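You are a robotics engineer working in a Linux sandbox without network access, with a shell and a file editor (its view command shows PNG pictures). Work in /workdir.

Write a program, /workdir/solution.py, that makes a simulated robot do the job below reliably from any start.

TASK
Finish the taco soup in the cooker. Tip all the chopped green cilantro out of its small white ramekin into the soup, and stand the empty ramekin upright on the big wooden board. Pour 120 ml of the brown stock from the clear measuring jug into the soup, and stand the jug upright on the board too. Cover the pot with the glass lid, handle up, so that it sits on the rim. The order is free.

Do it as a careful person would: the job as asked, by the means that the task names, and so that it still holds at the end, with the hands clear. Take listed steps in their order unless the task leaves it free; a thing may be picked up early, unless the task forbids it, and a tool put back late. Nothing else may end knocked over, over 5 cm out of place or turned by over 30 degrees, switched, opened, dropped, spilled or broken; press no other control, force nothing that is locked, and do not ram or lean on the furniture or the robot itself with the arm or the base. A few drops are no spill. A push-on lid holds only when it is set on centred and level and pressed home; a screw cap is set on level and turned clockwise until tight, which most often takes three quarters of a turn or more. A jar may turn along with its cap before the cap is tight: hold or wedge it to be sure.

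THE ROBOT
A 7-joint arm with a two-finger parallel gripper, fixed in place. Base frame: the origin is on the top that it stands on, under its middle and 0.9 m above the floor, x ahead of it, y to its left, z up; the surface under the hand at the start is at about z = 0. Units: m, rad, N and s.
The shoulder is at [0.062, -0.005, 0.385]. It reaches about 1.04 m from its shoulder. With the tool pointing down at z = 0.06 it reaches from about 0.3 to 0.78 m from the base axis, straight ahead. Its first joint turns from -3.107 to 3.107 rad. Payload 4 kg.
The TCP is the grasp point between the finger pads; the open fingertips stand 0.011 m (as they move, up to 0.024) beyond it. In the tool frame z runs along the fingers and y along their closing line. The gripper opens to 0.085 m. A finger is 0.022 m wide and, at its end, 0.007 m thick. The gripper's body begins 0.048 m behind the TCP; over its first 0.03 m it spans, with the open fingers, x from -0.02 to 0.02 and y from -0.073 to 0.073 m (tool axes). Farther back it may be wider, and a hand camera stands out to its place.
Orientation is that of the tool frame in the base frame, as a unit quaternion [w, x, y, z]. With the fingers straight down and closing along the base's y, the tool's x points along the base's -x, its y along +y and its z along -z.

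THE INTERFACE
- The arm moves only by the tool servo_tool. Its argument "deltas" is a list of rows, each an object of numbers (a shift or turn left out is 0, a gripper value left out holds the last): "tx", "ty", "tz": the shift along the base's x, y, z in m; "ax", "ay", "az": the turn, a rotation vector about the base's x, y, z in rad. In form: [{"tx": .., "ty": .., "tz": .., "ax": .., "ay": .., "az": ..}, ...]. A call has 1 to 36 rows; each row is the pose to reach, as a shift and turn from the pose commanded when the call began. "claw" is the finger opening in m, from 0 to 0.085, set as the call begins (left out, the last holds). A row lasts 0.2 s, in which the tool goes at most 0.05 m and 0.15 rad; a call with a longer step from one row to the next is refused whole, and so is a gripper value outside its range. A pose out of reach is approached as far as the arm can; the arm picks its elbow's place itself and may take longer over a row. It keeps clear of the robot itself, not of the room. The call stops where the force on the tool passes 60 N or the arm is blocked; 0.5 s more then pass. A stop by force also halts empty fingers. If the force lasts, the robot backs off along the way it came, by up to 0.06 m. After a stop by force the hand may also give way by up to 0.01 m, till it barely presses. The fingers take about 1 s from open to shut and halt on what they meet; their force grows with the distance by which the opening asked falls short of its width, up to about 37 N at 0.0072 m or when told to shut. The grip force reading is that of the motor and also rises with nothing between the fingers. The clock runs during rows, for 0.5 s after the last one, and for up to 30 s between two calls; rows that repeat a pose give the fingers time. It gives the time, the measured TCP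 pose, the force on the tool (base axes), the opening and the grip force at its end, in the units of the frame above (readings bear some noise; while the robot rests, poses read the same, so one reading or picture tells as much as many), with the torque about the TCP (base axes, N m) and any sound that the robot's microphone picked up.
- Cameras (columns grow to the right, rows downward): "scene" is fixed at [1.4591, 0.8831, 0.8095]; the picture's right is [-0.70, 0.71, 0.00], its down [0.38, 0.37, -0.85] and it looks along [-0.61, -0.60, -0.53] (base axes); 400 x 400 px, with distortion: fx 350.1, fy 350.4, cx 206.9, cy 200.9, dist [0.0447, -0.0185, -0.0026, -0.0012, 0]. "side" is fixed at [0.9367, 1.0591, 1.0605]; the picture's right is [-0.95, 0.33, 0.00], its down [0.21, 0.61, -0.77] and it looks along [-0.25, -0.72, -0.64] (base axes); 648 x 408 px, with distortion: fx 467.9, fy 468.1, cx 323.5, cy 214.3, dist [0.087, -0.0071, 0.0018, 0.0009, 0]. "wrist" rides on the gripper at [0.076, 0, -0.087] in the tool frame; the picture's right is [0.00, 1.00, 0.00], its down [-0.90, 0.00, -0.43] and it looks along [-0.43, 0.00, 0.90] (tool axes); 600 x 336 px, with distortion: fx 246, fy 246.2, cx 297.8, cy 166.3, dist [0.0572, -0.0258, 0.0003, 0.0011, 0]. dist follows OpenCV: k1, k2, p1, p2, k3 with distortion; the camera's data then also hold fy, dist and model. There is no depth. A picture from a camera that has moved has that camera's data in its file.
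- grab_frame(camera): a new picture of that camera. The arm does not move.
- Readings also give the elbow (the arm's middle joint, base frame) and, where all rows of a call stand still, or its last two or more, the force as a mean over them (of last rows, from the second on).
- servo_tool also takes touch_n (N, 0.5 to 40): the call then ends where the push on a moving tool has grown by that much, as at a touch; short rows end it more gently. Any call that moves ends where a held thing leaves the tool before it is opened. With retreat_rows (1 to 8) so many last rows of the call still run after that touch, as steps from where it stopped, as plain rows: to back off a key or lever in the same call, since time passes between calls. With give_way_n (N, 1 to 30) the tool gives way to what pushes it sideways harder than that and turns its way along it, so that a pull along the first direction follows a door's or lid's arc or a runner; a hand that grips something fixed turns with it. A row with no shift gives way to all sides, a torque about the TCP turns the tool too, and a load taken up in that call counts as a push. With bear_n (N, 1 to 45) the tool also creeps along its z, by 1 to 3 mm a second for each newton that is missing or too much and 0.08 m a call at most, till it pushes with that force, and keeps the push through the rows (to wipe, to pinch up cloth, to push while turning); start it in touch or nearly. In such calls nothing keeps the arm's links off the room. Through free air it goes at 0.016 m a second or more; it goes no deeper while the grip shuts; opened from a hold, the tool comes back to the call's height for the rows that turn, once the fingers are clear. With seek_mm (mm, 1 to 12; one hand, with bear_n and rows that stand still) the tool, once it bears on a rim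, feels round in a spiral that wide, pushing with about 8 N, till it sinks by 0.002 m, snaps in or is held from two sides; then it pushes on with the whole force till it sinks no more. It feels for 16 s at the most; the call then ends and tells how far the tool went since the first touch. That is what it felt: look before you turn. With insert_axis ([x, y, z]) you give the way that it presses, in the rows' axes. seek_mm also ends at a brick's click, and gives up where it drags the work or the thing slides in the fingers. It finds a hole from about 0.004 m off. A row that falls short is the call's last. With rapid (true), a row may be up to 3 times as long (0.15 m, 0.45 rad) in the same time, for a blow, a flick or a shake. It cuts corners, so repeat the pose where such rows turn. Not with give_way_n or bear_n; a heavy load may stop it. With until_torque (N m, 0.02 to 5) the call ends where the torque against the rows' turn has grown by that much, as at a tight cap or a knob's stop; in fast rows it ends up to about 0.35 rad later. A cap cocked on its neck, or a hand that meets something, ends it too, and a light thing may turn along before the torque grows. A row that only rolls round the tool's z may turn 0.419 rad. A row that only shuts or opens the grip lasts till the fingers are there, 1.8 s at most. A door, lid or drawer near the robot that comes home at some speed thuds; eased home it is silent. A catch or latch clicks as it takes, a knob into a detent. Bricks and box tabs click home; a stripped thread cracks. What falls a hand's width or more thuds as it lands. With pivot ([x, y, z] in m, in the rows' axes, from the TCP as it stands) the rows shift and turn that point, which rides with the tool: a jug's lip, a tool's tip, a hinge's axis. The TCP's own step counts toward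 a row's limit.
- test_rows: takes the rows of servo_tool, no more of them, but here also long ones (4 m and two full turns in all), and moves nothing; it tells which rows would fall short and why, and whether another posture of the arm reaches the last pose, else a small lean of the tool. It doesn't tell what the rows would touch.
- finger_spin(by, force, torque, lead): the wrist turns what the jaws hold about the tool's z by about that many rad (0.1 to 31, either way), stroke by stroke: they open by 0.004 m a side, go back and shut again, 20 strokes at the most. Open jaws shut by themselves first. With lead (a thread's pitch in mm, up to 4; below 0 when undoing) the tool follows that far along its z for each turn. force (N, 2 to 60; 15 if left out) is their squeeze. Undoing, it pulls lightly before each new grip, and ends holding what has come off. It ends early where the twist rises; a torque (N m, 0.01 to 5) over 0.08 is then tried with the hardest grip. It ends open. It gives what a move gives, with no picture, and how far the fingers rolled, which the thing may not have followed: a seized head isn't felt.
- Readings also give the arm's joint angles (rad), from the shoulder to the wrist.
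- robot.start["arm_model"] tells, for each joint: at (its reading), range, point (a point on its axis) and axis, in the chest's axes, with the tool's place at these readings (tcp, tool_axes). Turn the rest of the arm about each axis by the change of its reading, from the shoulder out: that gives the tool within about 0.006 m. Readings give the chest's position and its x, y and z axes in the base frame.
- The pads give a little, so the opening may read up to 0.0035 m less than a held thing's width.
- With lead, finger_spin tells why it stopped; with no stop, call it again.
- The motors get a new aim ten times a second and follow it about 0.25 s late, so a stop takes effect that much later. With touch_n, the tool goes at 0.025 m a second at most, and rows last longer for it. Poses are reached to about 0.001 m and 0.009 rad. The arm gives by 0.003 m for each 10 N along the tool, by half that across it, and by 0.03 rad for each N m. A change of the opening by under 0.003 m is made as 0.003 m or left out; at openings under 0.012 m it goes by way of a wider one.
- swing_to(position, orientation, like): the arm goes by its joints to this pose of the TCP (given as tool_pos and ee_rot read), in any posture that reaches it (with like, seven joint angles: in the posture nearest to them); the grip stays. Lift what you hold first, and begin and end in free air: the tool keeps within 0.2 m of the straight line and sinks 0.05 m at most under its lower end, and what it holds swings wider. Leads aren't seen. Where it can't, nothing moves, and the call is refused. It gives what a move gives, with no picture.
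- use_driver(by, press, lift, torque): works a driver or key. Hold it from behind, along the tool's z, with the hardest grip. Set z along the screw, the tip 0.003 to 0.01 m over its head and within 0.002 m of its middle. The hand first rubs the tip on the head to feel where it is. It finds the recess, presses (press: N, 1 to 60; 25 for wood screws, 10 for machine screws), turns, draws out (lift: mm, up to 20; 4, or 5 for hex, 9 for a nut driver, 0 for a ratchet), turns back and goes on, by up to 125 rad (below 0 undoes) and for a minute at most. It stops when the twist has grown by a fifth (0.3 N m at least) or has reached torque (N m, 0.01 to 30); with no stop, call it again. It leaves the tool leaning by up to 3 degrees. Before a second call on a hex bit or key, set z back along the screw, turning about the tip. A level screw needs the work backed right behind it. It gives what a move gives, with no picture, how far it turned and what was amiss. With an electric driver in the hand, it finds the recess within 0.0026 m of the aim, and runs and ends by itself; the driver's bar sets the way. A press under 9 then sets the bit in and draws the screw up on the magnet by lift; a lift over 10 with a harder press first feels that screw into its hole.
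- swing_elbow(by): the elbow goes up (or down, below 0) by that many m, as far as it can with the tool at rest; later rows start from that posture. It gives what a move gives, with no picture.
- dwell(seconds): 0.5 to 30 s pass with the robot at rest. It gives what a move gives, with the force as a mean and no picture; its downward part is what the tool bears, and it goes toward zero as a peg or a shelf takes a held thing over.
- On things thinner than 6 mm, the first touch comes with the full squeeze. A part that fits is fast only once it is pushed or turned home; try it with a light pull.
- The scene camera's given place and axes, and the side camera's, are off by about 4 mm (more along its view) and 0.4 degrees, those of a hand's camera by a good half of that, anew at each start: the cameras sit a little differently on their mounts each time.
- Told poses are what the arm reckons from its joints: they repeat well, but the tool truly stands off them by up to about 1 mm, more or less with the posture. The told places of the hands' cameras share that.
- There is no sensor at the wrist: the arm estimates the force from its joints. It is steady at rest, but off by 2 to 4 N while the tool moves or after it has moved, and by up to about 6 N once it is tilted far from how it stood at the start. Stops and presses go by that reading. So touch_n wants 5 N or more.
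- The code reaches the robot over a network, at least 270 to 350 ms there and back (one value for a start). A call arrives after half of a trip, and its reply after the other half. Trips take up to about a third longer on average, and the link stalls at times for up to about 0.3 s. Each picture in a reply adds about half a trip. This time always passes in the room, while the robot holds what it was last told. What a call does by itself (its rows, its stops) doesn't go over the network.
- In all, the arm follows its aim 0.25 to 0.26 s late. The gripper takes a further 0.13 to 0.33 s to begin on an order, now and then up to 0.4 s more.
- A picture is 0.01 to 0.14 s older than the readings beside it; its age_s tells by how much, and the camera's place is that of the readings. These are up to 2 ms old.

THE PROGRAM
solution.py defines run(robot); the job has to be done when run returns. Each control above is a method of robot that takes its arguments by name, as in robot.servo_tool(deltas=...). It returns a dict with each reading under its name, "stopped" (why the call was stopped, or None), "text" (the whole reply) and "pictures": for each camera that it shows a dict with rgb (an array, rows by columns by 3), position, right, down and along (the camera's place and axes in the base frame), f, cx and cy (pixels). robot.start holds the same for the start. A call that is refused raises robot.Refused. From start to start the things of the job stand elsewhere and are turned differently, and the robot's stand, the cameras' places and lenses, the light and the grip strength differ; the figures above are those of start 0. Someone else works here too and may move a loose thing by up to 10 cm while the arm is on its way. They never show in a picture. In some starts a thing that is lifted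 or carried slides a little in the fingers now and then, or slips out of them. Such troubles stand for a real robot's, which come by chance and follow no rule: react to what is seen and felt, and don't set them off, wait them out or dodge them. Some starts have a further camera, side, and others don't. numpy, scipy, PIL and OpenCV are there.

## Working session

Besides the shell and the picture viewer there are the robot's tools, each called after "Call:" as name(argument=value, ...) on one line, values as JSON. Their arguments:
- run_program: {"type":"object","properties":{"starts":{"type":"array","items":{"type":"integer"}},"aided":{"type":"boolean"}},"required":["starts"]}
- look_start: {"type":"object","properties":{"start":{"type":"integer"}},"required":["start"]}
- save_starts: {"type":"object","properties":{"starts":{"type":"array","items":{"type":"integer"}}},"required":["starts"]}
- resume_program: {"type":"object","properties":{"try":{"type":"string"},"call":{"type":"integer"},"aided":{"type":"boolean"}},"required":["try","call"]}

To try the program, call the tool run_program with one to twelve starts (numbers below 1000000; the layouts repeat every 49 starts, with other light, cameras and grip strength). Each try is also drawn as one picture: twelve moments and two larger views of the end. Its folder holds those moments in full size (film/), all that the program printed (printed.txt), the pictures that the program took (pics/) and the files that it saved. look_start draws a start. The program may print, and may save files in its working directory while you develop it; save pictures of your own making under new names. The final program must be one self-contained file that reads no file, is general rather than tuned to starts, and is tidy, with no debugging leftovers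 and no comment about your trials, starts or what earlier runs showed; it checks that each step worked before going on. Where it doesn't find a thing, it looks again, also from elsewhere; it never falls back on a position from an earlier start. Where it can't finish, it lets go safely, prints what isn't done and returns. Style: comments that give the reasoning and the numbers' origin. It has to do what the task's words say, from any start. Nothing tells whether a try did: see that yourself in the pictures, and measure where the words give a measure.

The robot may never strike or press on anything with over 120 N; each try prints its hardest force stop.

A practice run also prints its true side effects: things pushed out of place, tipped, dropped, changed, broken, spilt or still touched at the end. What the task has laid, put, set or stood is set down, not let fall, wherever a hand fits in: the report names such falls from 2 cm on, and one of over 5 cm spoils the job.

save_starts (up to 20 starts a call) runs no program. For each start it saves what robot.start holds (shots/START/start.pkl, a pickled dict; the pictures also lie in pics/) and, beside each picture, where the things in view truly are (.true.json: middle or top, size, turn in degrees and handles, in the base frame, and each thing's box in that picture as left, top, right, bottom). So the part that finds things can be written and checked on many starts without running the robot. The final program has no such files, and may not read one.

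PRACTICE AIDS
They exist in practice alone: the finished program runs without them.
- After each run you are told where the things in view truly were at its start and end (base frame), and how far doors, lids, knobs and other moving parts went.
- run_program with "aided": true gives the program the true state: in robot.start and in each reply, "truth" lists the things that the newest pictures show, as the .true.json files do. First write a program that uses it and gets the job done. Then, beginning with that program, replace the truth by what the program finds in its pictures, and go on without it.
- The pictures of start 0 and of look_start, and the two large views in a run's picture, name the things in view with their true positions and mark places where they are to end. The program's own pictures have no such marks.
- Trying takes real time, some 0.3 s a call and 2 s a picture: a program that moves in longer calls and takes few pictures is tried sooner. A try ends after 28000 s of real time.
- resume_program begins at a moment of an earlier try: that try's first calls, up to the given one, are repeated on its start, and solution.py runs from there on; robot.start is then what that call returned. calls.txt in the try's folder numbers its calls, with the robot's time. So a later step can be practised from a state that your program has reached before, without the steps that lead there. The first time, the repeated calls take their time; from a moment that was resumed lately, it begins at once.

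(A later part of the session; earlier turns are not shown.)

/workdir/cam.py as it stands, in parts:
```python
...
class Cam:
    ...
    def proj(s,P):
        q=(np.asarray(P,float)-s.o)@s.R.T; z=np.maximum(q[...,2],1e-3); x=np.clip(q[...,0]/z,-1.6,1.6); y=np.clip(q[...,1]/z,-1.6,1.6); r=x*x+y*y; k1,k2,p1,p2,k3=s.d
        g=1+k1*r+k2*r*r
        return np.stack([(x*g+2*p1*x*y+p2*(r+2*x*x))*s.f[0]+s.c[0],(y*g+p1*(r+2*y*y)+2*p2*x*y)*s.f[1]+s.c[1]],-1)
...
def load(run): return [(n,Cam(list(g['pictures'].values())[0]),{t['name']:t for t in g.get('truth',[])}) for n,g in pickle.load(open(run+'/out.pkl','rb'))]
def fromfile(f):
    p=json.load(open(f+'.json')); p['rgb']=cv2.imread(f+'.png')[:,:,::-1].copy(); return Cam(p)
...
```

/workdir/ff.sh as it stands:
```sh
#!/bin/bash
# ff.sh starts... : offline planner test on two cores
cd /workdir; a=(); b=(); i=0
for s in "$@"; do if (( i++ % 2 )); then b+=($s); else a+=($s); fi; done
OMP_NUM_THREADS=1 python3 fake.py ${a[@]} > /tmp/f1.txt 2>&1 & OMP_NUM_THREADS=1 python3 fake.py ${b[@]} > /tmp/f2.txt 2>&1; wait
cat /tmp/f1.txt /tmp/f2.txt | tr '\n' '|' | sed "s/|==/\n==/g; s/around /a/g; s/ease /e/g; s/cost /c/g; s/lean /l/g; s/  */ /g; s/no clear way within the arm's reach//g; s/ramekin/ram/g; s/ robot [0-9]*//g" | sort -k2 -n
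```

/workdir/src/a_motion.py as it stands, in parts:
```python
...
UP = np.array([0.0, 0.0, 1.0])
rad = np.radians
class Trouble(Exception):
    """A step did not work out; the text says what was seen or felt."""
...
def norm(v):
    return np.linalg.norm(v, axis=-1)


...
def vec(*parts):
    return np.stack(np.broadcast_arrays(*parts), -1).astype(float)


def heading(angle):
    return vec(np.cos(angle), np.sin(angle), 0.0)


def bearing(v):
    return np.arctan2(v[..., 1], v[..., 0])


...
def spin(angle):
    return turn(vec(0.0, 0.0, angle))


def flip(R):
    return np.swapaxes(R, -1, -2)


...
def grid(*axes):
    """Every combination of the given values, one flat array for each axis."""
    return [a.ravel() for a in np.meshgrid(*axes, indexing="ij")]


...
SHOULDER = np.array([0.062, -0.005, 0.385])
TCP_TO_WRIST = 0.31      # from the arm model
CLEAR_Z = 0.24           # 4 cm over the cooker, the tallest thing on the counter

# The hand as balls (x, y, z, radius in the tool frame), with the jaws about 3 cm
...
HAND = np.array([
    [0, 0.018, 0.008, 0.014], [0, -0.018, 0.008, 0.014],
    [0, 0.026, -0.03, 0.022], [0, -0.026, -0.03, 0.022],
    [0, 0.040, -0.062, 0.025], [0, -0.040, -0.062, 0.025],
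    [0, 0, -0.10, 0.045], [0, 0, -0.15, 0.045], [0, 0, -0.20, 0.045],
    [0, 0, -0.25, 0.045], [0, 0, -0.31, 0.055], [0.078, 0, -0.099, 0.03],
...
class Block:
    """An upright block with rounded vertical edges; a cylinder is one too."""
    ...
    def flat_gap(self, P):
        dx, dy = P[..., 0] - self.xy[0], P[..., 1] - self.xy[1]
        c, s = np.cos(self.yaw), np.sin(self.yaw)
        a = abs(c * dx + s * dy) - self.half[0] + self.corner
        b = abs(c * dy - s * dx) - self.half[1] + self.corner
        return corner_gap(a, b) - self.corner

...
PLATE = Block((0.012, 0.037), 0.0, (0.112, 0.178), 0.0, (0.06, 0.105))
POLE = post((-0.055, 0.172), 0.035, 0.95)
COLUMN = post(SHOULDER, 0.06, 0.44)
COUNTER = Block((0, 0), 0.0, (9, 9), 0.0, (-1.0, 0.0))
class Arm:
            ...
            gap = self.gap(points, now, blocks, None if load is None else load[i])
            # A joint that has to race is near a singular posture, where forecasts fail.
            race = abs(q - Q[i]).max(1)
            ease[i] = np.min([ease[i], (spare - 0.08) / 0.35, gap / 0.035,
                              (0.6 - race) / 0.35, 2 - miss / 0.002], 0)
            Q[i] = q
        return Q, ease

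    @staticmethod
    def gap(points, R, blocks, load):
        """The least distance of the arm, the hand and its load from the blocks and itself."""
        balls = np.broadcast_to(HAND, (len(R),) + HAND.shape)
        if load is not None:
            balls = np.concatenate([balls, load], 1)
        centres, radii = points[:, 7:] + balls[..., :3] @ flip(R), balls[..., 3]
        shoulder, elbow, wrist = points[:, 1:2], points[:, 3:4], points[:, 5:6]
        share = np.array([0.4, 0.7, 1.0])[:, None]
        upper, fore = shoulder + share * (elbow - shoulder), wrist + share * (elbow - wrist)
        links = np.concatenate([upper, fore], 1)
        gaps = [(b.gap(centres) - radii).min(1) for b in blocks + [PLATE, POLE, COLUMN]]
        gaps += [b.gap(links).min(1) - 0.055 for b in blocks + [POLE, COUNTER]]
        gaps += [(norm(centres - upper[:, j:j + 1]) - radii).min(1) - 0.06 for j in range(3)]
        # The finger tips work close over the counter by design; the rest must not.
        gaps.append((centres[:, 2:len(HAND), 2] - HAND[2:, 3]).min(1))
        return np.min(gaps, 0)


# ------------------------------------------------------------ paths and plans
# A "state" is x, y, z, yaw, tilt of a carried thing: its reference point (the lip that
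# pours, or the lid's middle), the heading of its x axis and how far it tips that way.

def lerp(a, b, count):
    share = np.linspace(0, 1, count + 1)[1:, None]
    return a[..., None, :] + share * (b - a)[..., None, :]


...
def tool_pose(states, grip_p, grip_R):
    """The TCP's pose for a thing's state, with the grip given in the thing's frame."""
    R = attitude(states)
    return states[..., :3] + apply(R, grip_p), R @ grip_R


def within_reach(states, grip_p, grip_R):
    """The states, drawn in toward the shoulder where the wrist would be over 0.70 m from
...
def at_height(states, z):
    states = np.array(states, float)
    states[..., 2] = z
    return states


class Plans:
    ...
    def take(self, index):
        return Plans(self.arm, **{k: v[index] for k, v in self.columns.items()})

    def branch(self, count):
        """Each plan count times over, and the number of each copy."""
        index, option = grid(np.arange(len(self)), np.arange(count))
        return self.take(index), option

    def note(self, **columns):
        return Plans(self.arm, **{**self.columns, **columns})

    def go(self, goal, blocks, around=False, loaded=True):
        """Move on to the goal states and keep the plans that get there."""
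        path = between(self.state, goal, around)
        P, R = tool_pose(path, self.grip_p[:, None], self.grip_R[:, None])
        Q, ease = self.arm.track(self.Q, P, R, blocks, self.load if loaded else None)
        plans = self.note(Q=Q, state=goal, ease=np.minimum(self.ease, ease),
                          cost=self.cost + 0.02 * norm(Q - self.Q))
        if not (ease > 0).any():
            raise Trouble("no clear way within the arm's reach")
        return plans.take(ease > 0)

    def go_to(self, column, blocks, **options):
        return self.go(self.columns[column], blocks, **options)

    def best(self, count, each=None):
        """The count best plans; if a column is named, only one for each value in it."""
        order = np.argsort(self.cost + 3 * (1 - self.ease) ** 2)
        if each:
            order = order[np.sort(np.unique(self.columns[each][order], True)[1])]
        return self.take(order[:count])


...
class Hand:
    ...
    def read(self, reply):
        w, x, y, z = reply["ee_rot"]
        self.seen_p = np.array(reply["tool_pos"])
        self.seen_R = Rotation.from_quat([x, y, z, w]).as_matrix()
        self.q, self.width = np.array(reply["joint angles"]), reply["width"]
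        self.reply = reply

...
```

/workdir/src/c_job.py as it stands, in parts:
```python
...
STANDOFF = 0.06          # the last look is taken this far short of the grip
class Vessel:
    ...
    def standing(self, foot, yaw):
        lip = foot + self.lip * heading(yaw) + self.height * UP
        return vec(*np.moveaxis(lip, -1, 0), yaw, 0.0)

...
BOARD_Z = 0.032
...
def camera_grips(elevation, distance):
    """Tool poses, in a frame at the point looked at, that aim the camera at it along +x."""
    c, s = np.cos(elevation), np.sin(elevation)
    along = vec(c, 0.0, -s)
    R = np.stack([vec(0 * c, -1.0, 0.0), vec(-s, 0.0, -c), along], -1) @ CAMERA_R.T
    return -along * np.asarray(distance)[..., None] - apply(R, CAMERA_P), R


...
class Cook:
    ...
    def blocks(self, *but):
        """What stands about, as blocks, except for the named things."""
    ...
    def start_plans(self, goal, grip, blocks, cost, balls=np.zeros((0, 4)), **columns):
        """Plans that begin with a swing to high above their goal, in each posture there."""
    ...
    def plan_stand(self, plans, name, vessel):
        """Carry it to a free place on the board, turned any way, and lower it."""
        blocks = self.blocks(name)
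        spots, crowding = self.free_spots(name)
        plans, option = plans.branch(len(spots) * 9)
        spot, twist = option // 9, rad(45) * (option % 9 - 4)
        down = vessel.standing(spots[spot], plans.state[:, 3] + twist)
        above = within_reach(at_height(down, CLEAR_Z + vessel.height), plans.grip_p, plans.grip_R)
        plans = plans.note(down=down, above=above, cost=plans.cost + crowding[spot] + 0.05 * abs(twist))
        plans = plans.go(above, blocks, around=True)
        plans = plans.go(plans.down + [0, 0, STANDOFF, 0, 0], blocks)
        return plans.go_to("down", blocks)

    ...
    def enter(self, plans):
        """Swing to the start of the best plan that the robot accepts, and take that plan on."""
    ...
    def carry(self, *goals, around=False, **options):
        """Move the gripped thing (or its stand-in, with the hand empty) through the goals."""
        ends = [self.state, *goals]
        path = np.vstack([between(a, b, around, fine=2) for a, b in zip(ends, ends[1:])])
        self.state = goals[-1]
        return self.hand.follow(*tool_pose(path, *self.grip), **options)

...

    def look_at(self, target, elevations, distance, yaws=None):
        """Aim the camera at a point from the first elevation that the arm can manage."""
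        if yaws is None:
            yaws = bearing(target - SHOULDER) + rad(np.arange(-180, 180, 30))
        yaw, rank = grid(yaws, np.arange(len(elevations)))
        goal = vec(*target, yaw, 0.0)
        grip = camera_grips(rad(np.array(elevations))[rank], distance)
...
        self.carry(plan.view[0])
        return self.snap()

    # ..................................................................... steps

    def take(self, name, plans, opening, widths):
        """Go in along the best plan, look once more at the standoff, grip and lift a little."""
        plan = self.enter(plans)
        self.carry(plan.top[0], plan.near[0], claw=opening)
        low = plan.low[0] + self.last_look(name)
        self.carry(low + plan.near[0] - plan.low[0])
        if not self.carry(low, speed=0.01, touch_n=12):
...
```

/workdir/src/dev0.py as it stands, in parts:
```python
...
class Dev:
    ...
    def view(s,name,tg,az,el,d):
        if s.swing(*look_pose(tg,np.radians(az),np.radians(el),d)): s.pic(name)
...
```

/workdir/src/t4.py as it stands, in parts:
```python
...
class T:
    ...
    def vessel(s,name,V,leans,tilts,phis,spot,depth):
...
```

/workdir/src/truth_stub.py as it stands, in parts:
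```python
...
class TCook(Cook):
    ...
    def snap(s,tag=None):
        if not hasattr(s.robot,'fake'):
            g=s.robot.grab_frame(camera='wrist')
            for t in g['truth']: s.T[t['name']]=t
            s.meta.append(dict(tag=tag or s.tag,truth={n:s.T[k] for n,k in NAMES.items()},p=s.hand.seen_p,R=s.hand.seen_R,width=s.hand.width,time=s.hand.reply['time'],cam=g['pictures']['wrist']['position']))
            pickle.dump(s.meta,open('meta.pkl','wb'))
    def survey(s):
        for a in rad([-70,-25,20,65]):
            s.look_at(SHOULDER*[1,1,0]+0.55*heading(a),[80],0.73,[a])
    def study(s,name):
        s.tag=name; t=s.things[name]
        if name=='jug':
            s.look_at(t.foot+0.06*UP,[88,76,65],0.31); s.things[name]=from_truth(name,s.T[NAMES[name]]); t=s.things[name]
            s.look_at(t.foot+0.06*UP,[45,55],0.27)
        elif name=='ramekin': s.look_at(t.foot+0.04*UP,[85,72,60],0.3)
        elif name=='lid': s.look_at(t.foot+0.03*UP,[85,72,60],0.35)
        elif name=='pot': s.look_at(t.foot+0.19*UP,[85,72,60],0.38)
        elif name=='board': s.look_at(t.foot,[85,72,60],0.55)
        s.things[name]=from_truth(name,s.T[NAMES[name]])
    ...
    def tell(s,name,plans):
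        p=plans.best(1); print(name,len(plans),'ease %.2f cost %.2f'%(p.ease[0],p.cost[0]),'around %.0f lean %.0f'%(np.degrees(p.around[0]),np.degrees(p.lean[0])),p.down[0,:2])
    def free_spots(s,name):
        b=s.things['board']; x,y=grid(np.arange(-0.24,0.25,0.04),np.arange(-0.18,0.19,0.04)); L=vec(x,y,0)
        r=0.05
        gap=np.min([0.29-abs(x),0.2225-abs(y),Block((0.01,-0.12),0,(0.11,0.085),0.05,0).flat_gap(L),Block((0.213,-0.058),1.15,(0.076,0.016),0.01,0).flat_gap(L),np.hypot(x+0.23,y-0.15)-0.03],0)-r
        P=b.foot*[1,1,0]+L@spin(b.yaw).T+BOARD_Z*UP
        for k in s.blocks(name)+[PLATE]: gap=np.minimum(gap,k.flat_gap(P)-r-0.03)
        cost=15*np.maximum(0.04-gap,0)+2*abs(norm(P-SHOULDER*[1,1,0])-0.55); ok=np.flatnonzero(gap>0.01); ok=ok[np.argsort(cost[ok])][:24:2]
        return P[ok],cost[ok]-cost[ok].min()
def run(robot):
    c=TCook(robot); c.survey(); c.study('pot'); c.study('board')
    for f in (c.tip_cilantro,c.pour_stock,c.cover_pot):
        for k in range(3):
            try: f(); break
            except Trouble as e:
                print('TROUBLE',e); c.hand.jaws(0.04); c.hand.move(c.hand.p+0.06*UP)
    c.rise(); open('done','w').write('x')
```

```bash
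cd /workdir && python3 - <<'E'
s=open('src/a_motion.py').read()
old=s[s.index("    @staticmethod\n    def gap(points"):s.index("# ------------------------------------------------------------ paths and plans")]
new='''    @staticmethod
    def gap(points, R, blocks, load):
        """The least distance of the arm, the hand and its load from the blocks and itself."""
        centres, radii = hand_balls(points[:, 7], R, load)
        shoulder, elbow, wrist = points[:, 1:2], points[:, 3:4], points[:, 5:6]
        share = np.array([0.4, 0.7, 1.0])[:, None]
        upper, fore = shoulder + share * (elbow - shoulder), wrist + share * (elbow - wrist)
        links = np.concatenate([upper, fore], 1)
        gaps = [b.gap(links).min(1) - 0.055 for b in blocks + [POLE, COUNTER]]
        gaps += [(norm(centres - upper[:, j:j + 1]) - radii).min(1) - 0.06 for j in range(3)]
        return np.min(gaps + [hand_gap(centres, radii, blocks)], 0)


def hand_balls(p, R, load):
    balls = np.broadcast_to(HAND, (len(R),) + HAND.shape)
    if load is not None:
        balls = np.concatenate([balls, load], 1)
    return p[:, None] + balls[..., :3] @ flip(R), balls[..., 3]


def hand_gap(centres, radii, blocks):
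    gaps = [(b.gap(centres) - radii).min(1) for b in blocks + [PLATE, POLE, COLUMN]]
    # The finger tips work close over the counter by design; the rest must not.
    return np.min(gaps + [(centres[:, 2:len(HAND), 2] - HAND[2:, 3]).min(1)], 0)


'''
s=s.replace(old,new)
s=s.replace('''    def go_to(self''','''    def fitting(self, column, blocks):
        """The plans that leave the hand room and the wrist in reach at these states: a quick
        sieve before the ways there are followed."""
        p, R = tool_pose(self.columns[column], self.grip_p, self.grip_R)
        spare = REACH - norm(p - TCP_TO_WRIST * R[..., 2] - SHOULDER)
        ease = np.minimum(hand_gap(*hand_balls(p, R, self.load), blocks), spare) / 0.035
        return self.note(ease=np.minimum(self.ease, ease)).take(ease > 0)

    def go_to(self''')
s=s.replace("TCP_TO_WRIST = 0.31      # from the arm model\n","TCP_TO_WRIST = 0.31      # from the arm model\nREACH = 0.735            # of the wrist from the shoulder, with the arm stretched\n")
s=s.replace('''        """Move on to the goal states and keep the plans that get there."""
''','''        """Move on to the goal states and keep the plans that get there."""
        if not len(self):
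            raise Trouble("no room for the hand within the arm's reach")
''')
open('src/a_motion.py','w').write(s)
s=open('src/c_job.py').read()
old=s[s.index("        plans, option = plans.branch(len(spots) * 9)"):s.index("        plans = plans.go(plans.down + [0, 0, STANDOFF")]
new='''        plans, option = plans.branch(len(spots) * 13)
        spot, twist = option // 13, rad(30) * (option % 13 - 6)
        down = vessel.standing(spots[spot], plans.state[:, 3] + twist)
        above = within_reach(at_height(down, CLEAR_Z + vessel.height), plans.grip_p, plans.grip_R)
        plans = plans.note(down=down, above=above, cost=plans.cost + crowding[spot] + 0.05 * abs(twist))
        plans = plans.fitting("down", blocks).best(1200).go_to("above", blocks, around=True)
'''
s=s.replace(old,new)
open('src/c_job.py','w').write(s)
s=open('src/truth_stub.py').read()
s=s.replace("np.arange(-0.24,0.25,0.04),np.arange(-0.18,0.19,0.04)","np.arange(-0.24,0.25,0.01),np.arange(-0.18,0.19,0.01)")
s=s.replace("ok=ok[np.argsort(cost[ok])][:24:2]","""ok=ok[np.argsort(cost[ok])]; keep=[]
        while len(ok) and len(keep)<40: keep.append(ok[0]); ok=ok[norm(P[ok]-P[ok[0]])>0.028]
        ok=np.array(keep)""")
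s=s.replace("+2*abs(norm(P-SHOULDER*[1,1,0])-0.55)","+1*abs(norm(P-SHOULDER*[1,1,0])-0.55)")
s=s.replace("p.down[0,:2])","p.down[0,:2]-{'jug':0.071,'ramekin':0.042,'lid':0}[name]*heading(p.down[0,3])[:2])")
open('src/truth_stub.py','w').write(s)
E
cat src/a_motion.py src/c_job.py src/truth_stub.py > solution.py; ./ff.sh 0 2 4 6 12 13 16 19 20 24 30 33 35 37 40 41 43 45 46 1 5 7 32 25 26 31
```

```text
== 0|ram 154 e0.95 c0.60 a120 l-52 [ 0.93 -0.109]|FAIL no room for the hand within the arm's reach [('pour_stock', 698), ('pick_vessel', 688), ('plan_stand', 579), ('go_to', 319), ('go', 300)]|lid 235 e1.00 c0.21 a278 l1 [ 0.55 -0.15]| cpu 6.7 worst 0.42
== 1|ram 480 e0.85 c0.46 a-150 l52 [0.196 0.527]|jug 193 e1.00 c0.48 a120 l15 [-0.002 0.487]|lid 78 e1.00 c0.17 a352 l28 [0.6 0.5]| cpu 8.7 worst 0.43
== 2|ram 157 e0.95 c0.60 a120 l-52 [ 0.93 -0.109]|FAIL no room for the hand within the arm's reach [('pour_stock', 698), ('pick_vessel', 688), ('plan_stand', 579), ('go_to', 319), ('go', 300)]|lid 289 e0.96 c0.29 a158 l15 [ 0.55 -0.15]| cpu 6.3 worst 0.36
== 4|ram 157 e0.93 c0.60 a120 l-52 [ 0.93 -0.109]|FAIL no room for the hand within the arm's reach [('pour_stock', 698), ('pick_vessel', 688), ('plan_stand', 579), ('go_to', 319), ('go', 300)]|lid 249 e0.91 c0.21 a98 l1 [ 0.55 -0.15]| cpu 6.7 worst 0.40
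== 5|ram 412 e0.76 c0.56 a150 l-52 [0.186 0.529]|jug 317 e1.00 c0.37 a150 l15 [-0.08 0.445]|lid 48 e1.00 c0.27 a352 l38 [0.55 0.5 ]| cpu 8.9 worst 0.37
== 6|ram 144 e0.95 c0.65 a120 l-52 [ 0.93 -0.109]|FAIL no room for the hand within the arm's reach [('pour_stock', 698), ('pick_vessel', 688), ('plan_stand', 579), ('go_to', 319), ('go', 300)]|lid 381 e1.00 c0.14 a98 l1 [ 0.55 -0.15]| cpu 6.9 worst 0.39
== 7|ram 528 e0.94 c0.51 a-120 l52 [0.086 0.526]|jug 384 e0.79 c0.35 a-60 l1 [-0.094 0.517]|lid 21 e1.00 c0.35 a352 l46 [0.5 0.5]| cpu 8.0 worst 0.36
== 12|ram 157 e0.92 c0.60 a120 l-52 [ 0.93 -0.108]|FAIL no room for the hand within the arm's reach [('pour_stock', 698), ('pick_vessel', 688), ('plan_stand', 579), ('go_to', 319), ('go', 300)]|lid 228 e1.00 c0.33 a38 l15 [ 0.55 -0.15]| cpu 8.2 worst 0.41
== 13|ram 144 e0.95 c0.65 a120 l-52 [ 0.93 -0.109]|FAIL no room for the hand within the arm's reach [('pour_stock', 698), ('pick_vessel', 688), ('plan_stand', 579), ('go_to', 319), ('go', 300)]|lid 381 e1.00 c0.19 a98 l1 [ 0.55 -0.15]| cpu 6.7 worst 0.40
== 16|ram 134 e0.95 c0.58 a120 l-52 [ 0.93 -0.109]|FAIL no room for the hand within the arm's reach [('pour_stock', 698), ('pick_vessel', 688), ('plan_stand', 579), ('go_to', 319), ('go', 300)]|lid 241 e1.00 c0.33 a7 l15 [ 0.55 -0.15]| cpu 6.1 worst 0.43
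== 19|ram 131 e0.95 c0.67 a120 l-52 [ 0.93 -0.109]|FAIL no room for the hand within the arm's reach [('pour_stock', 698), ('pick_vessel', 688), ('plan_stand', 579), ('go_to', 319), ('go', 300)]|lid 323 e0.85 c0.31 a322 l1 [ 0.55 -0.15]| cpu 9.2 worst 0.22
== 20|ram 161 e0.95 c0.60 a120 l-52 [ 0.93 -0.109]|FAIL no room for the hand within the arm's reach [('pour_stock', 698), ('pick_vessel', 688), ('plan_stand', 579), ('go_to', 319), ('go', 300)]|lid 296 e0.94 c0.23 a262 l1 [ 0.55 -0.15]| cpu 7.8 worst 0.38
== 24|ram 105 e0.84 c0.66 a120 l-52 [ 0.93 -0.108]|FAIL no room for the hand within the arm's reach [('pour_stock', 698), ('pick_vessel', 688), ('plan_stand', 579), ('go_to', 319), ('go', 300)]|lid 300 e1.00 c0.23 a278 l1 [ 0.55 -0.15]| cpu 4.9 worst 0.40
== 25|ram 465 e0.95 c0.56 a-120 l52 [0.388 0.352]|jug 302 e0.80 c0.41 a150 l-30 [0.223 0.407]|lid 48 e1.00 c0.32 a352 l46 [0.707 0. ]| cpu 8.2 worst 0.21
== 26|ram 717 e0.85 c0.50 a-150 l52 [ 0.526 -0.186]|jug 802 e0.94 c0.49 a-105 l-30 [ 0.518 -0.016]|lid 81 e1.00 c0.53 a248 l28 [ 0.5 -0.6]| cpu 6.7 worst 0.36
== 30|ram 144 e0.95 c0.65 a120 l-52 [ 0.93 -0.109]|FAIL no room for the hand within the arm's reach [('pour_stock', 698), ('pick_vessel', 688), ('plan_stand', 579), ('go_to', 319), ('go', 300)]|lid 311 e0.99 c0.20 a98 l1 [ 0.55 -0.15]| cpu 6.8 worst 0.42
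== 31|ram 474 e0.85 c0.55 a-150 l52 [0.526 0.221]|jug 608 e0.79 c0.54 a-135 l-42 [0.4 0.334]|lid 75 e1.00 c0.17 a352 l28 [ 0.778 -0.07 ]| cpu 7.6 worst 0.36|
== 32|ram 510 e0.95 c0.71 a150 l-52 [0.339 0.469]|jug 358 e1.00 c0.81 a150 l-52 [0.176 0.521]|lid 37 e1.00 c0.85 a68 l38 [0.7 0.5]| cpu 6.2 worst 0.36
== 33|ram 144 e0.83 c0.70 a120 l-52 [ 0.93 -0.109]|FAIL no room for the hand within the arm's reach [('pour_stock', 698), ('pick_vessel', 688), ('plan_stand', 579), ('go_to', 319), ('go', 300)]|lid 306 e1.00 c0.29 a142 l15 [ 0.55 -0.15]| cpu 5.8 worst 0.44
== 35|ram 144 e0.95 c0.58 a120 l-52 [ 0.93 -0.109]|FAIL no room for the hand within the arm's reach [('pour_stock', 698), ('pick_vessel', 688), ('plan_stand', 579), ('go_to', 319), ('go', 300)]|lid 296 e1.00 c0.29 a142 l15 [ 0.55 -0.15]| cpu 7.9 worst 0.43
== 37|ram 155 e0.89 c0.64 a120 l-52 [ 0.93 -0.109]|FAIL no room for the hand within the arm's reach [('pour_stock', 698), ('pick_vessel', 688), ('plan_stand', 579), ('go_to', 319), ('go', 300)]|lid 290 e0.86 c0.21 a98 l1 [ 0.55 -0.15]| cpu 7.7 worst 0.38
== 40|ram 144 e0.95 c0.68 a120 l-52 [ 0.93 -0.109]|FAIL no room for the hand within the arm's reach [('pour_stock', 698), ('pick_vessel', 688), ('plan_stand', 579), ('go_to', 319), ('go', 300)]|lid 285 e0.96 c0.33 a112 l15 [ 0.55 -0.15]| cpu 5.9 worst 0.45
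== 41|ram 144 e0.87 c0.70 a120 l-52 [ 0.93 -0.108]|FAIL no room for the hand within the arm's reach [('pour_stock', 698), ('pick_vessel', 688), ('plan_stand', 579), ('go_to', 319), ('go', 300)]|lid 304 e1.00 c0.20 a98 l1 [ 0.55 -0.15]| cpu 5.5 worst 0.45
== 43|ram 144 e0.92 c0.65 a120 l-52 [ 0.93 -0.109]|FAIL no room for the hand within the arm's reach [('pour_stock', 698), ('pick_vessel', 688), ('plan_stand', 579), ('go_to', 319), ('go', 300)]|lid 199 e0.72 c0.35 a82 l15 [ 0.55 -0.15]| cpu 6.6 worst 0.33
== 45|ram 144 e0.95 c0.65 a120 l-52 [ 0.93 -0.109]|FAIL no room for the hand within the arm's reach [('pour_stock', 698), ('pick_vessel', 688), ('plan_stand', 579), ('go_to', 319), ('go', 300)]|lid 296 e0.99 c0.28 a142 l15 [ 0.55 -0.15]| cpu 6.6 worst 0.41
== 46|ram 154 e0.95 c0.61 a120 l-52 [ 0.93 -0.109]|FAIL no room for the hand within the arm's reach [('pour_stock', 698), ('pick_vessel', 688), ('plan_stand', 579), ('go_to', 319), ('go', 300)]|lid 299 e0.96 c0.24 a278 l1 [ 0.55 -0.15]| cpu 6.3 worst 0.42
```

```bash
cd /workdir && cat cam.py && ls shots/1/pics && python3 - <<'E'
import json,numpy as np,cv2,glob
from cam import *
print([ (t['name']) for t in json.load(open('shots/0/pics/000_side.true.json'))['things']])
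ims=[]
for s in (0,2,4,13,26,31):
    best=None
    for c in ('side','scene'):
        C=fromfile(f'shots/{s}/pics/000_{c}'); T={t['name']:t for t in json.load(open(f'shots/{s}/pics/000_scene.true.json'))['things']}
        b=T['wooden board']; a=np.radians(b['yaw']); x,y=np.meshgrid(np.arange(-.36,.36,.0015),np.arange(.27,-.27,-.0015))
        P=np.stack([b['centre'][0]+x*np.cos(a)-y*np.sin(a),b['centre'][1]+x*np.sin(a)+y*np.cos(a),0*x+.032],-1)
        uv=C.proj(P.reshape(-1,3)).reshape(*x.shape,2).astype('f4')
        im=cv2.remap(cv2.imread(f'shots/{s}/pics/000_{c}.png'),uv[...,0],uv[...,1],cv2.INTER_CUBIC)
        if best is None: best=im
    ims.append(best)
cv2.imwrite('v/b.png',np.vstack([np.hstack(ims[:3]),np.hstack(ims[3:])]))
E
```

```text
import numpy as np,cv2,pickle,json
np.set_printoptions(precision=4,suppress=True,linewidth=160)
class Cam:
    def __init__(s,p):
        s.rgb=p['rgb']; s.o=np.array(p['position'],float); R=np.array([p['right'],p['down'],p['along']],float)
        u,_,v=np.linalg.svd(R); s.R=u@v; s.f=np.array([p['f'],p.get('fy',p['f'])]); s.c=np.array([p['cx'],p['cy']]); s.d=np.array(p.get('dist',[0]*5),float)
        s.K=np.array([[s.f[0],0,s.c[0]],[0,s.f[1],s.c[1]],[0,0,1]])
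    def proj(s,P):
        q=(np.asarray(P,float)-s.o)@s.R.T; z=np.maximum(q[...,2],1e-3); x=np.clip(q[...,0]/z,-1.6,1.6); y=np.clip(q[...,1]/z,-1.6,1.6); r=x*x+y*y; k1,k2,p1,p2,k3=s.d
        g=1+k1*r+k2*r*r
        return np.stack([(x*g+2*p1*x*y+p2*(r+2*x*x))*s.f[0]+s.c[0],(y*g+p1*(r+2*y*y)+2*p2*x*y)*s.f[1]+s.c[1]],-1)
    def ray(s,uv):
        n=cv2.undistortPoints(np.array(uv,float).reshape(-1,1,2),s.K,s.d).reshape(-1,2)
        return np.c_[n,np.ones(len(n))]@s.R
    def onz(s,uv,z):
        d=s.ray(uv); return s.o+d*((z-s.o[2])/d[:,2])[:,None]
    def plane(s,o,a,b,ra,rb,res,grid=0.01):
        A,B=np.meshgrid(np.arange(ra[0],ra[1],res),np.arange(rb[1],rb[0],-res))
        uv=s.proj(np.array(o)+A[...,None]*np.array(a)+B[...,None]*np.array(b)).astype(np.float32)
        im=cv2.remap(s.rgb[:,:,::-1].copy(),uv[...,0],uv[...,1],cv2.INTER_CUBIC)
        if grid:
            ov=im.copy()
            for x in np.arange(np.ceil(ra[0]/grid)*grid,ra[1],grid):
                u=int(round((x-ra[0])/res)); cv2.line(ov,(u,0),(u,9999),(255,255,0),1); cv2.putText(im,f'{x*1000:.0f}',(u-8,10),0,0.3,(0,0,255),1)
            for y in np.arange(np.ceil(rb[0]/grid)*grid,rb[1],grid):
                u=int(round((rb[1]-y)/res)); cv2.line(ov,(0,u),(9999,u),(255,255,0),1); cv2.putText(im,f'{y*1000:.0f}',(0,u+3),0,0.3,(0,0,255),1)
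            im=cv2.addWeighted(im,0.8,ov,0.2,0)
        return im
def load(run): return [(n,Cam(list(g['pictures'].values())[0]),{t['name']:t for t in g.get('truth',[])}) for n,g in pickle.load(open(run+'/out.pkl','rb'))]
def fromfile(f):
    p=json.load(open(f+'.json')); p['rgb']=cv2.imread(f+'.png')[:,:,::-1].copy(); return Cam(p)
def tri(cams,uvs):
    A=0;b=0
    for c,uv in zip(cams,uvs):
        d=c.ray(uv)[0]; d/=np.linalg.norm(d); M=np.eye(3)-np.outer(d,d); A=A+M; b=b+M@c.o
    P=np.linalg.solve(A,b); return P,[np.round(c.proj(P)-uv,1) for c,uv in zip(cams,uvs)]
000_scene.json
000_scene.png
000_scene.true.json
000_side.json
000_side.png
000_side.true.json
000_wrist.json
000_wrist.png
000_wrist.true.json
['cilantro ramekin', 'cooker pot', 'wooden board', 'measuring jug', 'glass lid', 'cooker pot rim']
```

View /workdir/v/b.png

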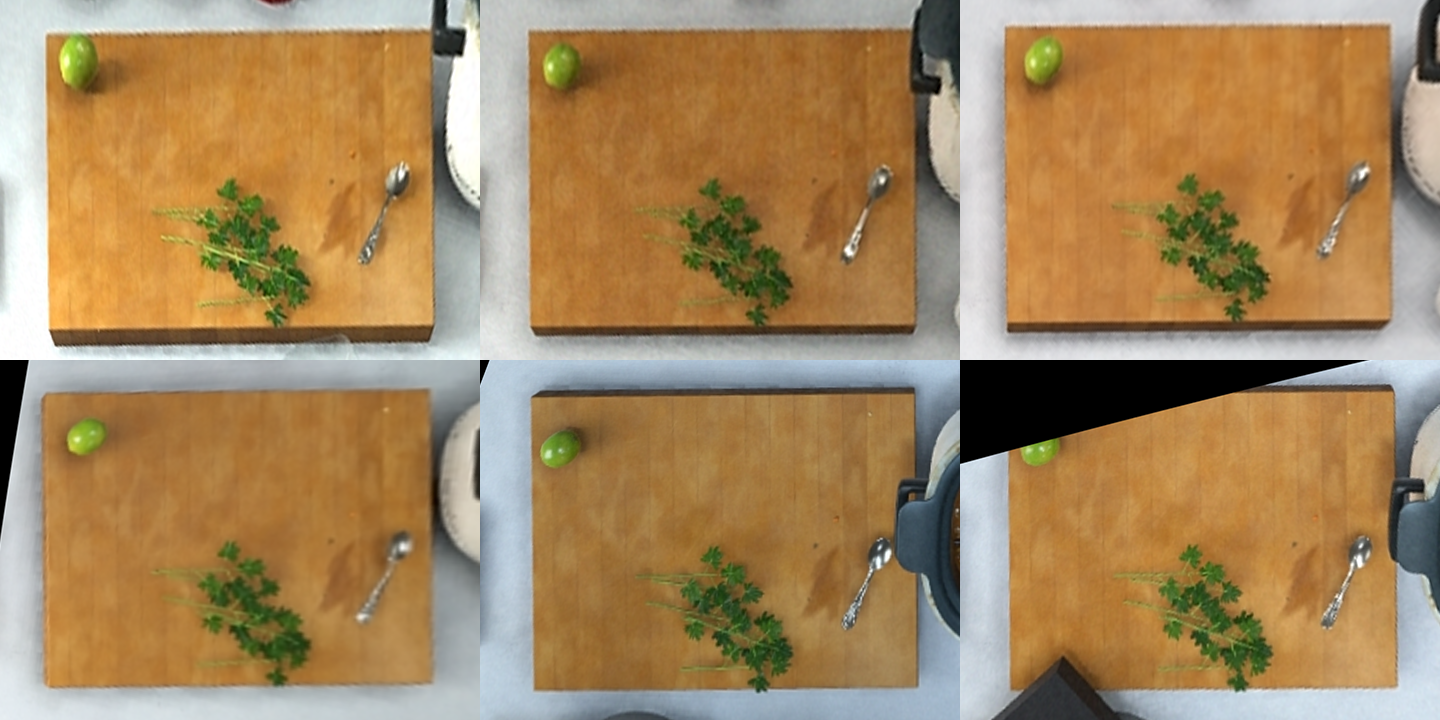

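```bash
cd /workdir && python3 - <<'E'
s=open('src/truth_stub.py').read()
old=s[s.index("    def free_spots"):s.index("def run(")]
new='''    def free_spots(s,name):
        b=s.things['board']; x,y=grid(np.arange(-0.24,0.25,0.01),np.arange(-0.18,0.19,0.01)); L=vec(x,y,0)
        room=np.min([0.29-abs(x),0.2225-abs(y),Block((0.025,-0.11),-1.0,(0.125,0.05),0.03,0).flat_gap(L),Block((-0.06,-0.07),0,(0.07,0.03),0.01,0).flat_gap(L),Block((-0.02,-0.185),0,(0.05,0.01),0.01,0).flat_gap(L),Block((0.213,-0.05),1.15,(0.082,0.018),0.01,0).flat_gap(L),np.hypot(x+0.24,y-0.16)-0.04],0)
        P=b.foot*[1,1,0]+L@spin(b.yaw).T+BOARD_Z*UP
        for k in s.blocks(name)+[PLATE]: room=np.minimum(room,k.flat_gap(P)-0.015)
        ok=room>0.058; P,room=P[ok],room[ok]
        crowd=lambda room: 15*np.maximum(0.085-room,0)
        far=np.abs(norm(P-SHOULDER*[1,1,0])-0.55)
        cost=crowd(room)+0.5*far+6*np.maximum(far-0.28,0)
        if name=='ramekin' and s.things['jug'].foot[2]<0.02:
            cost=cost+(cost+3*crowd(norm(P[:,None]-P)-0.06)).min(1)
        ok=np.argsort(cost); keep=[]
        while len(ok) and len(keep)<30: keep.append(ok[0]); ok=ok[norm(P[ok]-P[ok[0]])>0.025]
        ok=np.array(keep)
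        return P[ok],cost[ok]-cost[ok].min()
'''
open('src/truth_stub.py','w').write(s.replace(old,new))
E
cat src/a_motion.py src/c_job.py src/truth_stub.py > solution.py; ./ff.sh 0 2 4 6 12 13 16 19 20 24 30 33 35 37 40 41 43 45 46 1 5 7 32 25 26 31
```

```text
== 0|ram 279 e0.95 c0.57 a120 l-52 [ 0.907 -0.05 ]|jug 122 e0.96 c0.53 a-135 l-42 [ 0.875 -0.192]|lid 235 e1.00 c0.21 a278 l1 [ 0.55 -0.15]| cpu 7.0 worst 0.34
== 1|ram 464 e0.85 c0.46 a-150 l52 [0.196 0.527]|jug 329 e1.00 c0.41 a135 l30 [0.268 0.501]|lid 78 e1.00 c0.17 a352 l28 [0.6 0.5]| cpu 9.3 worst 0.34
== 2|ram 289 e0.95 c0.57 a120 l-52 [ 0.907 -0.05 ]|jug 108 e0.89 c0.51 a120 l42 [ 0.875 -0.192]|lid 289 e0.96 c0.28 a158 l15 [ 0.55 -0.15]| cpu 7.0 worst 0.35
== 4|ram 283 e0.93 c0.57 a120 l-52 [ 0.907 -0.05 ]|jug 146 e0.92 c0.53 a-150 l-42 [ 0.875 -0.192]|lid 249 e0.91 c0.21 a98 l1 [ 0.55 -0.15]| cpu 6.7 worst 0.35
== 5|ram 454 e0.76 c0.56 a150 l-52 [0.217 0.521]|jug 385 e1.00 c0.31 a90 l15 [0.016 0.52 ]|lid 48 e1.00 c0.27 a352 l38 [0.55 0.5 ]| cpu 9.2 worst 0.33
== 6|ram 271 e0.95 c0.62 a120 l-52 [ 0.907 -0.05 ]|jug 124 e0.99 c0.48 a120 l42 [ 0.875 -0.192]|lid 381 e1.00 c0.14 a98 l1 [ 0.55 -0.15]| cpu 6.8 worst 0.35
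== 7|ram 511 e0.94 c0.50 a-120 l52 [0.076 0.526]|jug 440 e0.79 c0.35 a-60 l1 [-0.094 0.517]|lid 21 e1.00 c0.35 a352 l46 [0.5 0.5]| cpu 8.7 worst 0.36
== 12|ram 282 e0.92 c0.57 a120 l-52 [ 0.907 -0.049]|jug 227 e0.83 c0.55 a-135 l-42 [ 0.875 -0.191]|lid 228 e1.00 c0.33 a38 l15 [ 0.55 -0.15]| cpu 8.3 worst 0.35
== 13|ram 271 e0.95 c0.61 a120 l-52 [ 0.907 -0.05 ]|jug 82 e1.00 c0.75 a120 l42 [ 0.905 -0.191]|FAIL  [('pour_stock', 711), ('study', 35), ('study', 774), ('look_at', 632), ('go_to', 319), ('go', 307)]|lid 381 e1.00 c0.19 a98 l1 [ 0.55 -0.15]| cpu 6.7 worst 0.40
== 16|ram 251 e0.95 c0.54 a120 l-52 [ 0.907 -0.05 ]|jug 105 e0.90 c0.50 a150 l42 [ 0.875 -0.192]|lid 241 e1.00 c0.33 a7 l15 [ 0.55 -0.15]| cpu 6.4 worst 0.34
== 19|ram 239 e0.95 c0.63 a120 l-52 [ 0.907 -0.05 ]|jug 177 e0.94 c0.46 a135 l42 [ 0.875 -0.192]|lid 323 e0.85 c0.31 a322 l1 [ 0.55 -0.15]| cpu 9.6 worst 0.22
== 20|ram 291 e0.95 c0.57 a120 l-52 [ 0.907 -0.05 ]|jug 355 e1.00 c0.51 a-120 l52 [ 0.875 -0.192]|lid 296 e0.94 c0.23 a262 l1 [ 0.55 -0.15]| cpu 8.5 worst 0.35
== 24|ram 185 e0.84 c0.62 a120 l-52 [ 0.907 -0.049]|jug 200 e1.00 c0.49 a-120 l52 [ 0.875 -0.191]|lid 300 e1.00 c0.23 a278 l1 [ 0.55 -0.15]| cpu 5.3 worst 0.35
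== 25|ram 531 e0.95 c0.56 a-120 l52 [0.366 0.372]|jug 492 e1.00 c0.39 a135 l-30 [0.492 0.258]|lid 48 e1.00 c0.32 a352 l46 [0.707 0. ]| cpu 9.1 worst 0.36
== 26|ram 742 e0.85 c0.48 a-150 l52 [ 0.523 -0.116]|jug 880 e0.94 c0.48 a-105 l-30 [ 0.531 -0.266]|lid 81 e1.00 c0.54 a248 l28 [ 0.5 -0.6]| cpu 6.5 worst 0.36
== 30|ram 271 e0.95 c0.62 a120 l-52 [ 0.907 -0.05 ]|jug 191 e0.78 c0.51 a135 l42 [ 0.875 -0.192]|lid 311 e0.99 c0.21 a98 l1 [ 0.55 -0.15]| cpu 6.9 worst 0.35
== 31|ram 554 e0.85 c0.55 a-150 l52 [0.519 0.227]|jug 624 e0.79 c0.54 a-135 l-42 [0.407 0.328]|lid 75 e1.00 c0.17 a352 l28 [ 0.778 -0.07 ]| cpu 8.3 worst 0.36|
== 32|ram 420 e0.95 c0.71 a150 l-52 [0.367 0.521]|jug 377 e1.00 c0.81 a150 l-52 [0.216 0.523]|lid 37 e1.00 c0.85 a68 l38 [0.7 0.5]| cpu 6.2 worst 0.36
== 33|ram 272 e0.83 c0.66 a120 l-52 [ 0.907 -0.05 ]|jug 228 e1.00 c0.51 a-135 l52 [ 0.875 -0.192]|lid 306 e1.00 c0.29 a142 l15 [ 0.55 -0.15]| cpu 6.0 worst 0.35
== 35|ram 269 e0.95 c0.55 a120 l-52 [ 0.907 -0.05 ]|jug 301 e1.00 c0.51 a-135 l52 [ 0.875 -0.192]|lid 296 e1.00 c0.29 a142 l15 [ 0.55 -0.15]| cpu 8.5 worst 0.35
== 37|ram 285 e0.89 c0.61 a120 l-52 [ 0.907 -0.05 ]|jug 343 e1.00 c0.53 a-135 l52 [ 0.875 -0.192]|lid 290 e0.86 c0.21 a98 l1 [ 0.55 -0.15]| cpu 8.5 worst 0.35
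== 40|ram 270 e0.95 c0.64 a120 l-52 [ 0.907 -0.05 ]|jug 83 e1.00 c0.70 a135 l42 [ 0.905 -0.191]|FAIL  [('pour_stock', 711), ('study', 35), ('study', 774), ('look_at', 632), ('go_to', 319), ('go', 307)]|lid 285 e0.96 c0.33 a112 l15 [ 0.55 -0.15]| cpu 6.5 worst 0.44
== 41|ram 267 e0.87 c0.66 a120 l-52 [ 0.907 -0.049]|jug 102 e1.00 c0.68 a-135 l-42 [ 0.905 -0.19 ]|lid 304 e1.00 c0.21 a98 l1 [ 0.55 -0.15]| cpu 6.2 worst 0.35
== 43|ram 271 e0.92 c0.61 a120 l-52 [ 0.907 -0.05 ]|jug 241 e0.85 c0.43 a-135 l42 [ 0.875 -0.192]|lid 199 e0.72 c0.34 a82 l15 [ 0.55 -0.15]| cpu 7.5 worst 0.33
== 45|ram 273 e0.95 c0.61 a120 l-52 [ 0.907 -0.05 ]|jug 247 e0.82 c0.54 a105 l-52 [ 0.875 -0.192]|lid 296 e0.99 c0.28 a142 l15 [ 0.55 -0.15]| cpu 7.7 worst 0.25
== 46|ram 279 e0.95 c0.57 a120 l-52 [ 0.907 -0.05 ]|jug 96 e1.00 c0.74 a150 l52 [ 0.905 -0.191]|FAIL  [('pour_stock', 711), ('study', 35), ('study', 774), ('look_at', 632), ('go_to', 319), ('go', 307)]|lid 299 e0.96 c0.24 a278 l1 [ 0.55 -0.15]| cpu 6.7 worst 0.42
```

```bash
cd /workdir && python3 - <<'E'
s=open('src/c_job.py').read()
old=s[s.index("    def look_at"):s.index("    # ..................................................................... steps")]
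new='''    def look_at(self, target, views, yaws=None):
        """Aim the camera at a point from the first view (elevation in degrees, distance)
        that the arm can manage with ease, from any side unless headings are given."""
        if yaws is None:
            yaws = bearing(target - SHOULDER) + rad(np.arange(-180, 180, 15))
        yaw, rank = grid(yaws, np.arange(len(views)))
        elevation, distance = np.array(views)[rank].T
        goal = vec(*target, yaw, 0.0)
        grip = camera_grips(rad(elevation), distance)
        plans = self.start_plans(goal, grip, self.blocks(), 0.3 * rank, view=goal)
        plan = self.enter(plans.go_to("view", self.blocks(), loaded=False))
        self.carry(plan.view[0])
        return self.snap()

'''
s=s.replace(old,new)
open('src/c_job.py','w').write(s)
s=open('src/truth_stub.py').read()
s=s.replace("[80],0.73,[a]","[(80,0.73)],[a]").replace("[88,76,65],0.31","[(88,.31),(76,.31),(65,.31)]").replace("[45,55],0.27","[(45,.27),(55,.27),(45,.35),(55,.35),(62,.3)]")
s=s.replace("[85,72,60],0.3)","[(85,.3),(72,.3),(60,.3)])").replace("[85,72,60],0.35","[(85,.35),(72,.35),(60,.35)]").replace("[85,72,60],0.38","[(85,.38),(72,.38),(60,.38)]").replace("[85,72,60],0.55","[(85,.55),(72,.55),(60,.55)]")
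open('src/truth_stub.py','w').write(s)
E
cat src/a_motion.py src/c_job.py src/truth_stub.py > solution.py; ./ff.sh 13 40 46 3 8 10 | cut -c1-250
```

```text
== 3|ram 239 e0.84 c0.54 a-150 l52 [0.076 0.521]|jug 634 e1.00 c0.39 a120 l15 [0.227 0.519]|lid 34 e1.00 c0.32 a352 l46 [0.6 0.5]| cpu 8.7 worst 0.39
== 8|ram 447 e0.85 c0.51 a-150 l52 [0.196 0.527]|jug 391 e0.86 c0.36 a-75 l30 [0.268 0.501]|lid 52 e0.94 c0.89 a262 l38 [0.6 0.5]| cpu 8.8 worst 0.29
== 10|ram 444 e0.85 c0.52 a-150 l52 [0.196 0.527]|jug 570 e0.96 c0.28 a-150 l-15 [0.268 0.501]|lid 58 e1.00 c0.17 a352 l28 [0.6 0.5]| cpu 9.8 worst 0.45|
== 13|ram 271 e0.95 c0.62 a120 l-52 [ 0.907 -0.05 ]|jug 81 e1.00 c0.74 a150 l52 [ 0.905 -0.191]|lid 381 e1.00 c0.15 a98 l1 [ 0.55 -0.15]| cpu 7.7 worst 0.40
== 40|ram 270 e0.95 c0.64 a120 l-52 [ 0.907 -0.05 ]|jug 82 e1.00 c0.69 a135 l42 [ 0.905 -0.191]|lid 285 e0.96 c0.34 a112 l15 [ 0.55 -0.15]| cpu 7.0 worst 0.43
== 46|ram 279 e0.95 c0.57 a120 l-52 [ 0.907 -0.05 ]|jug 96 e1.00 c0.72 a150 l52 [ 0.905 -0.191]|lid 299 e0.96 c0.24 a278 l1 [ 0.55 -0.15]| cpu 6.9 worst 0.42
```

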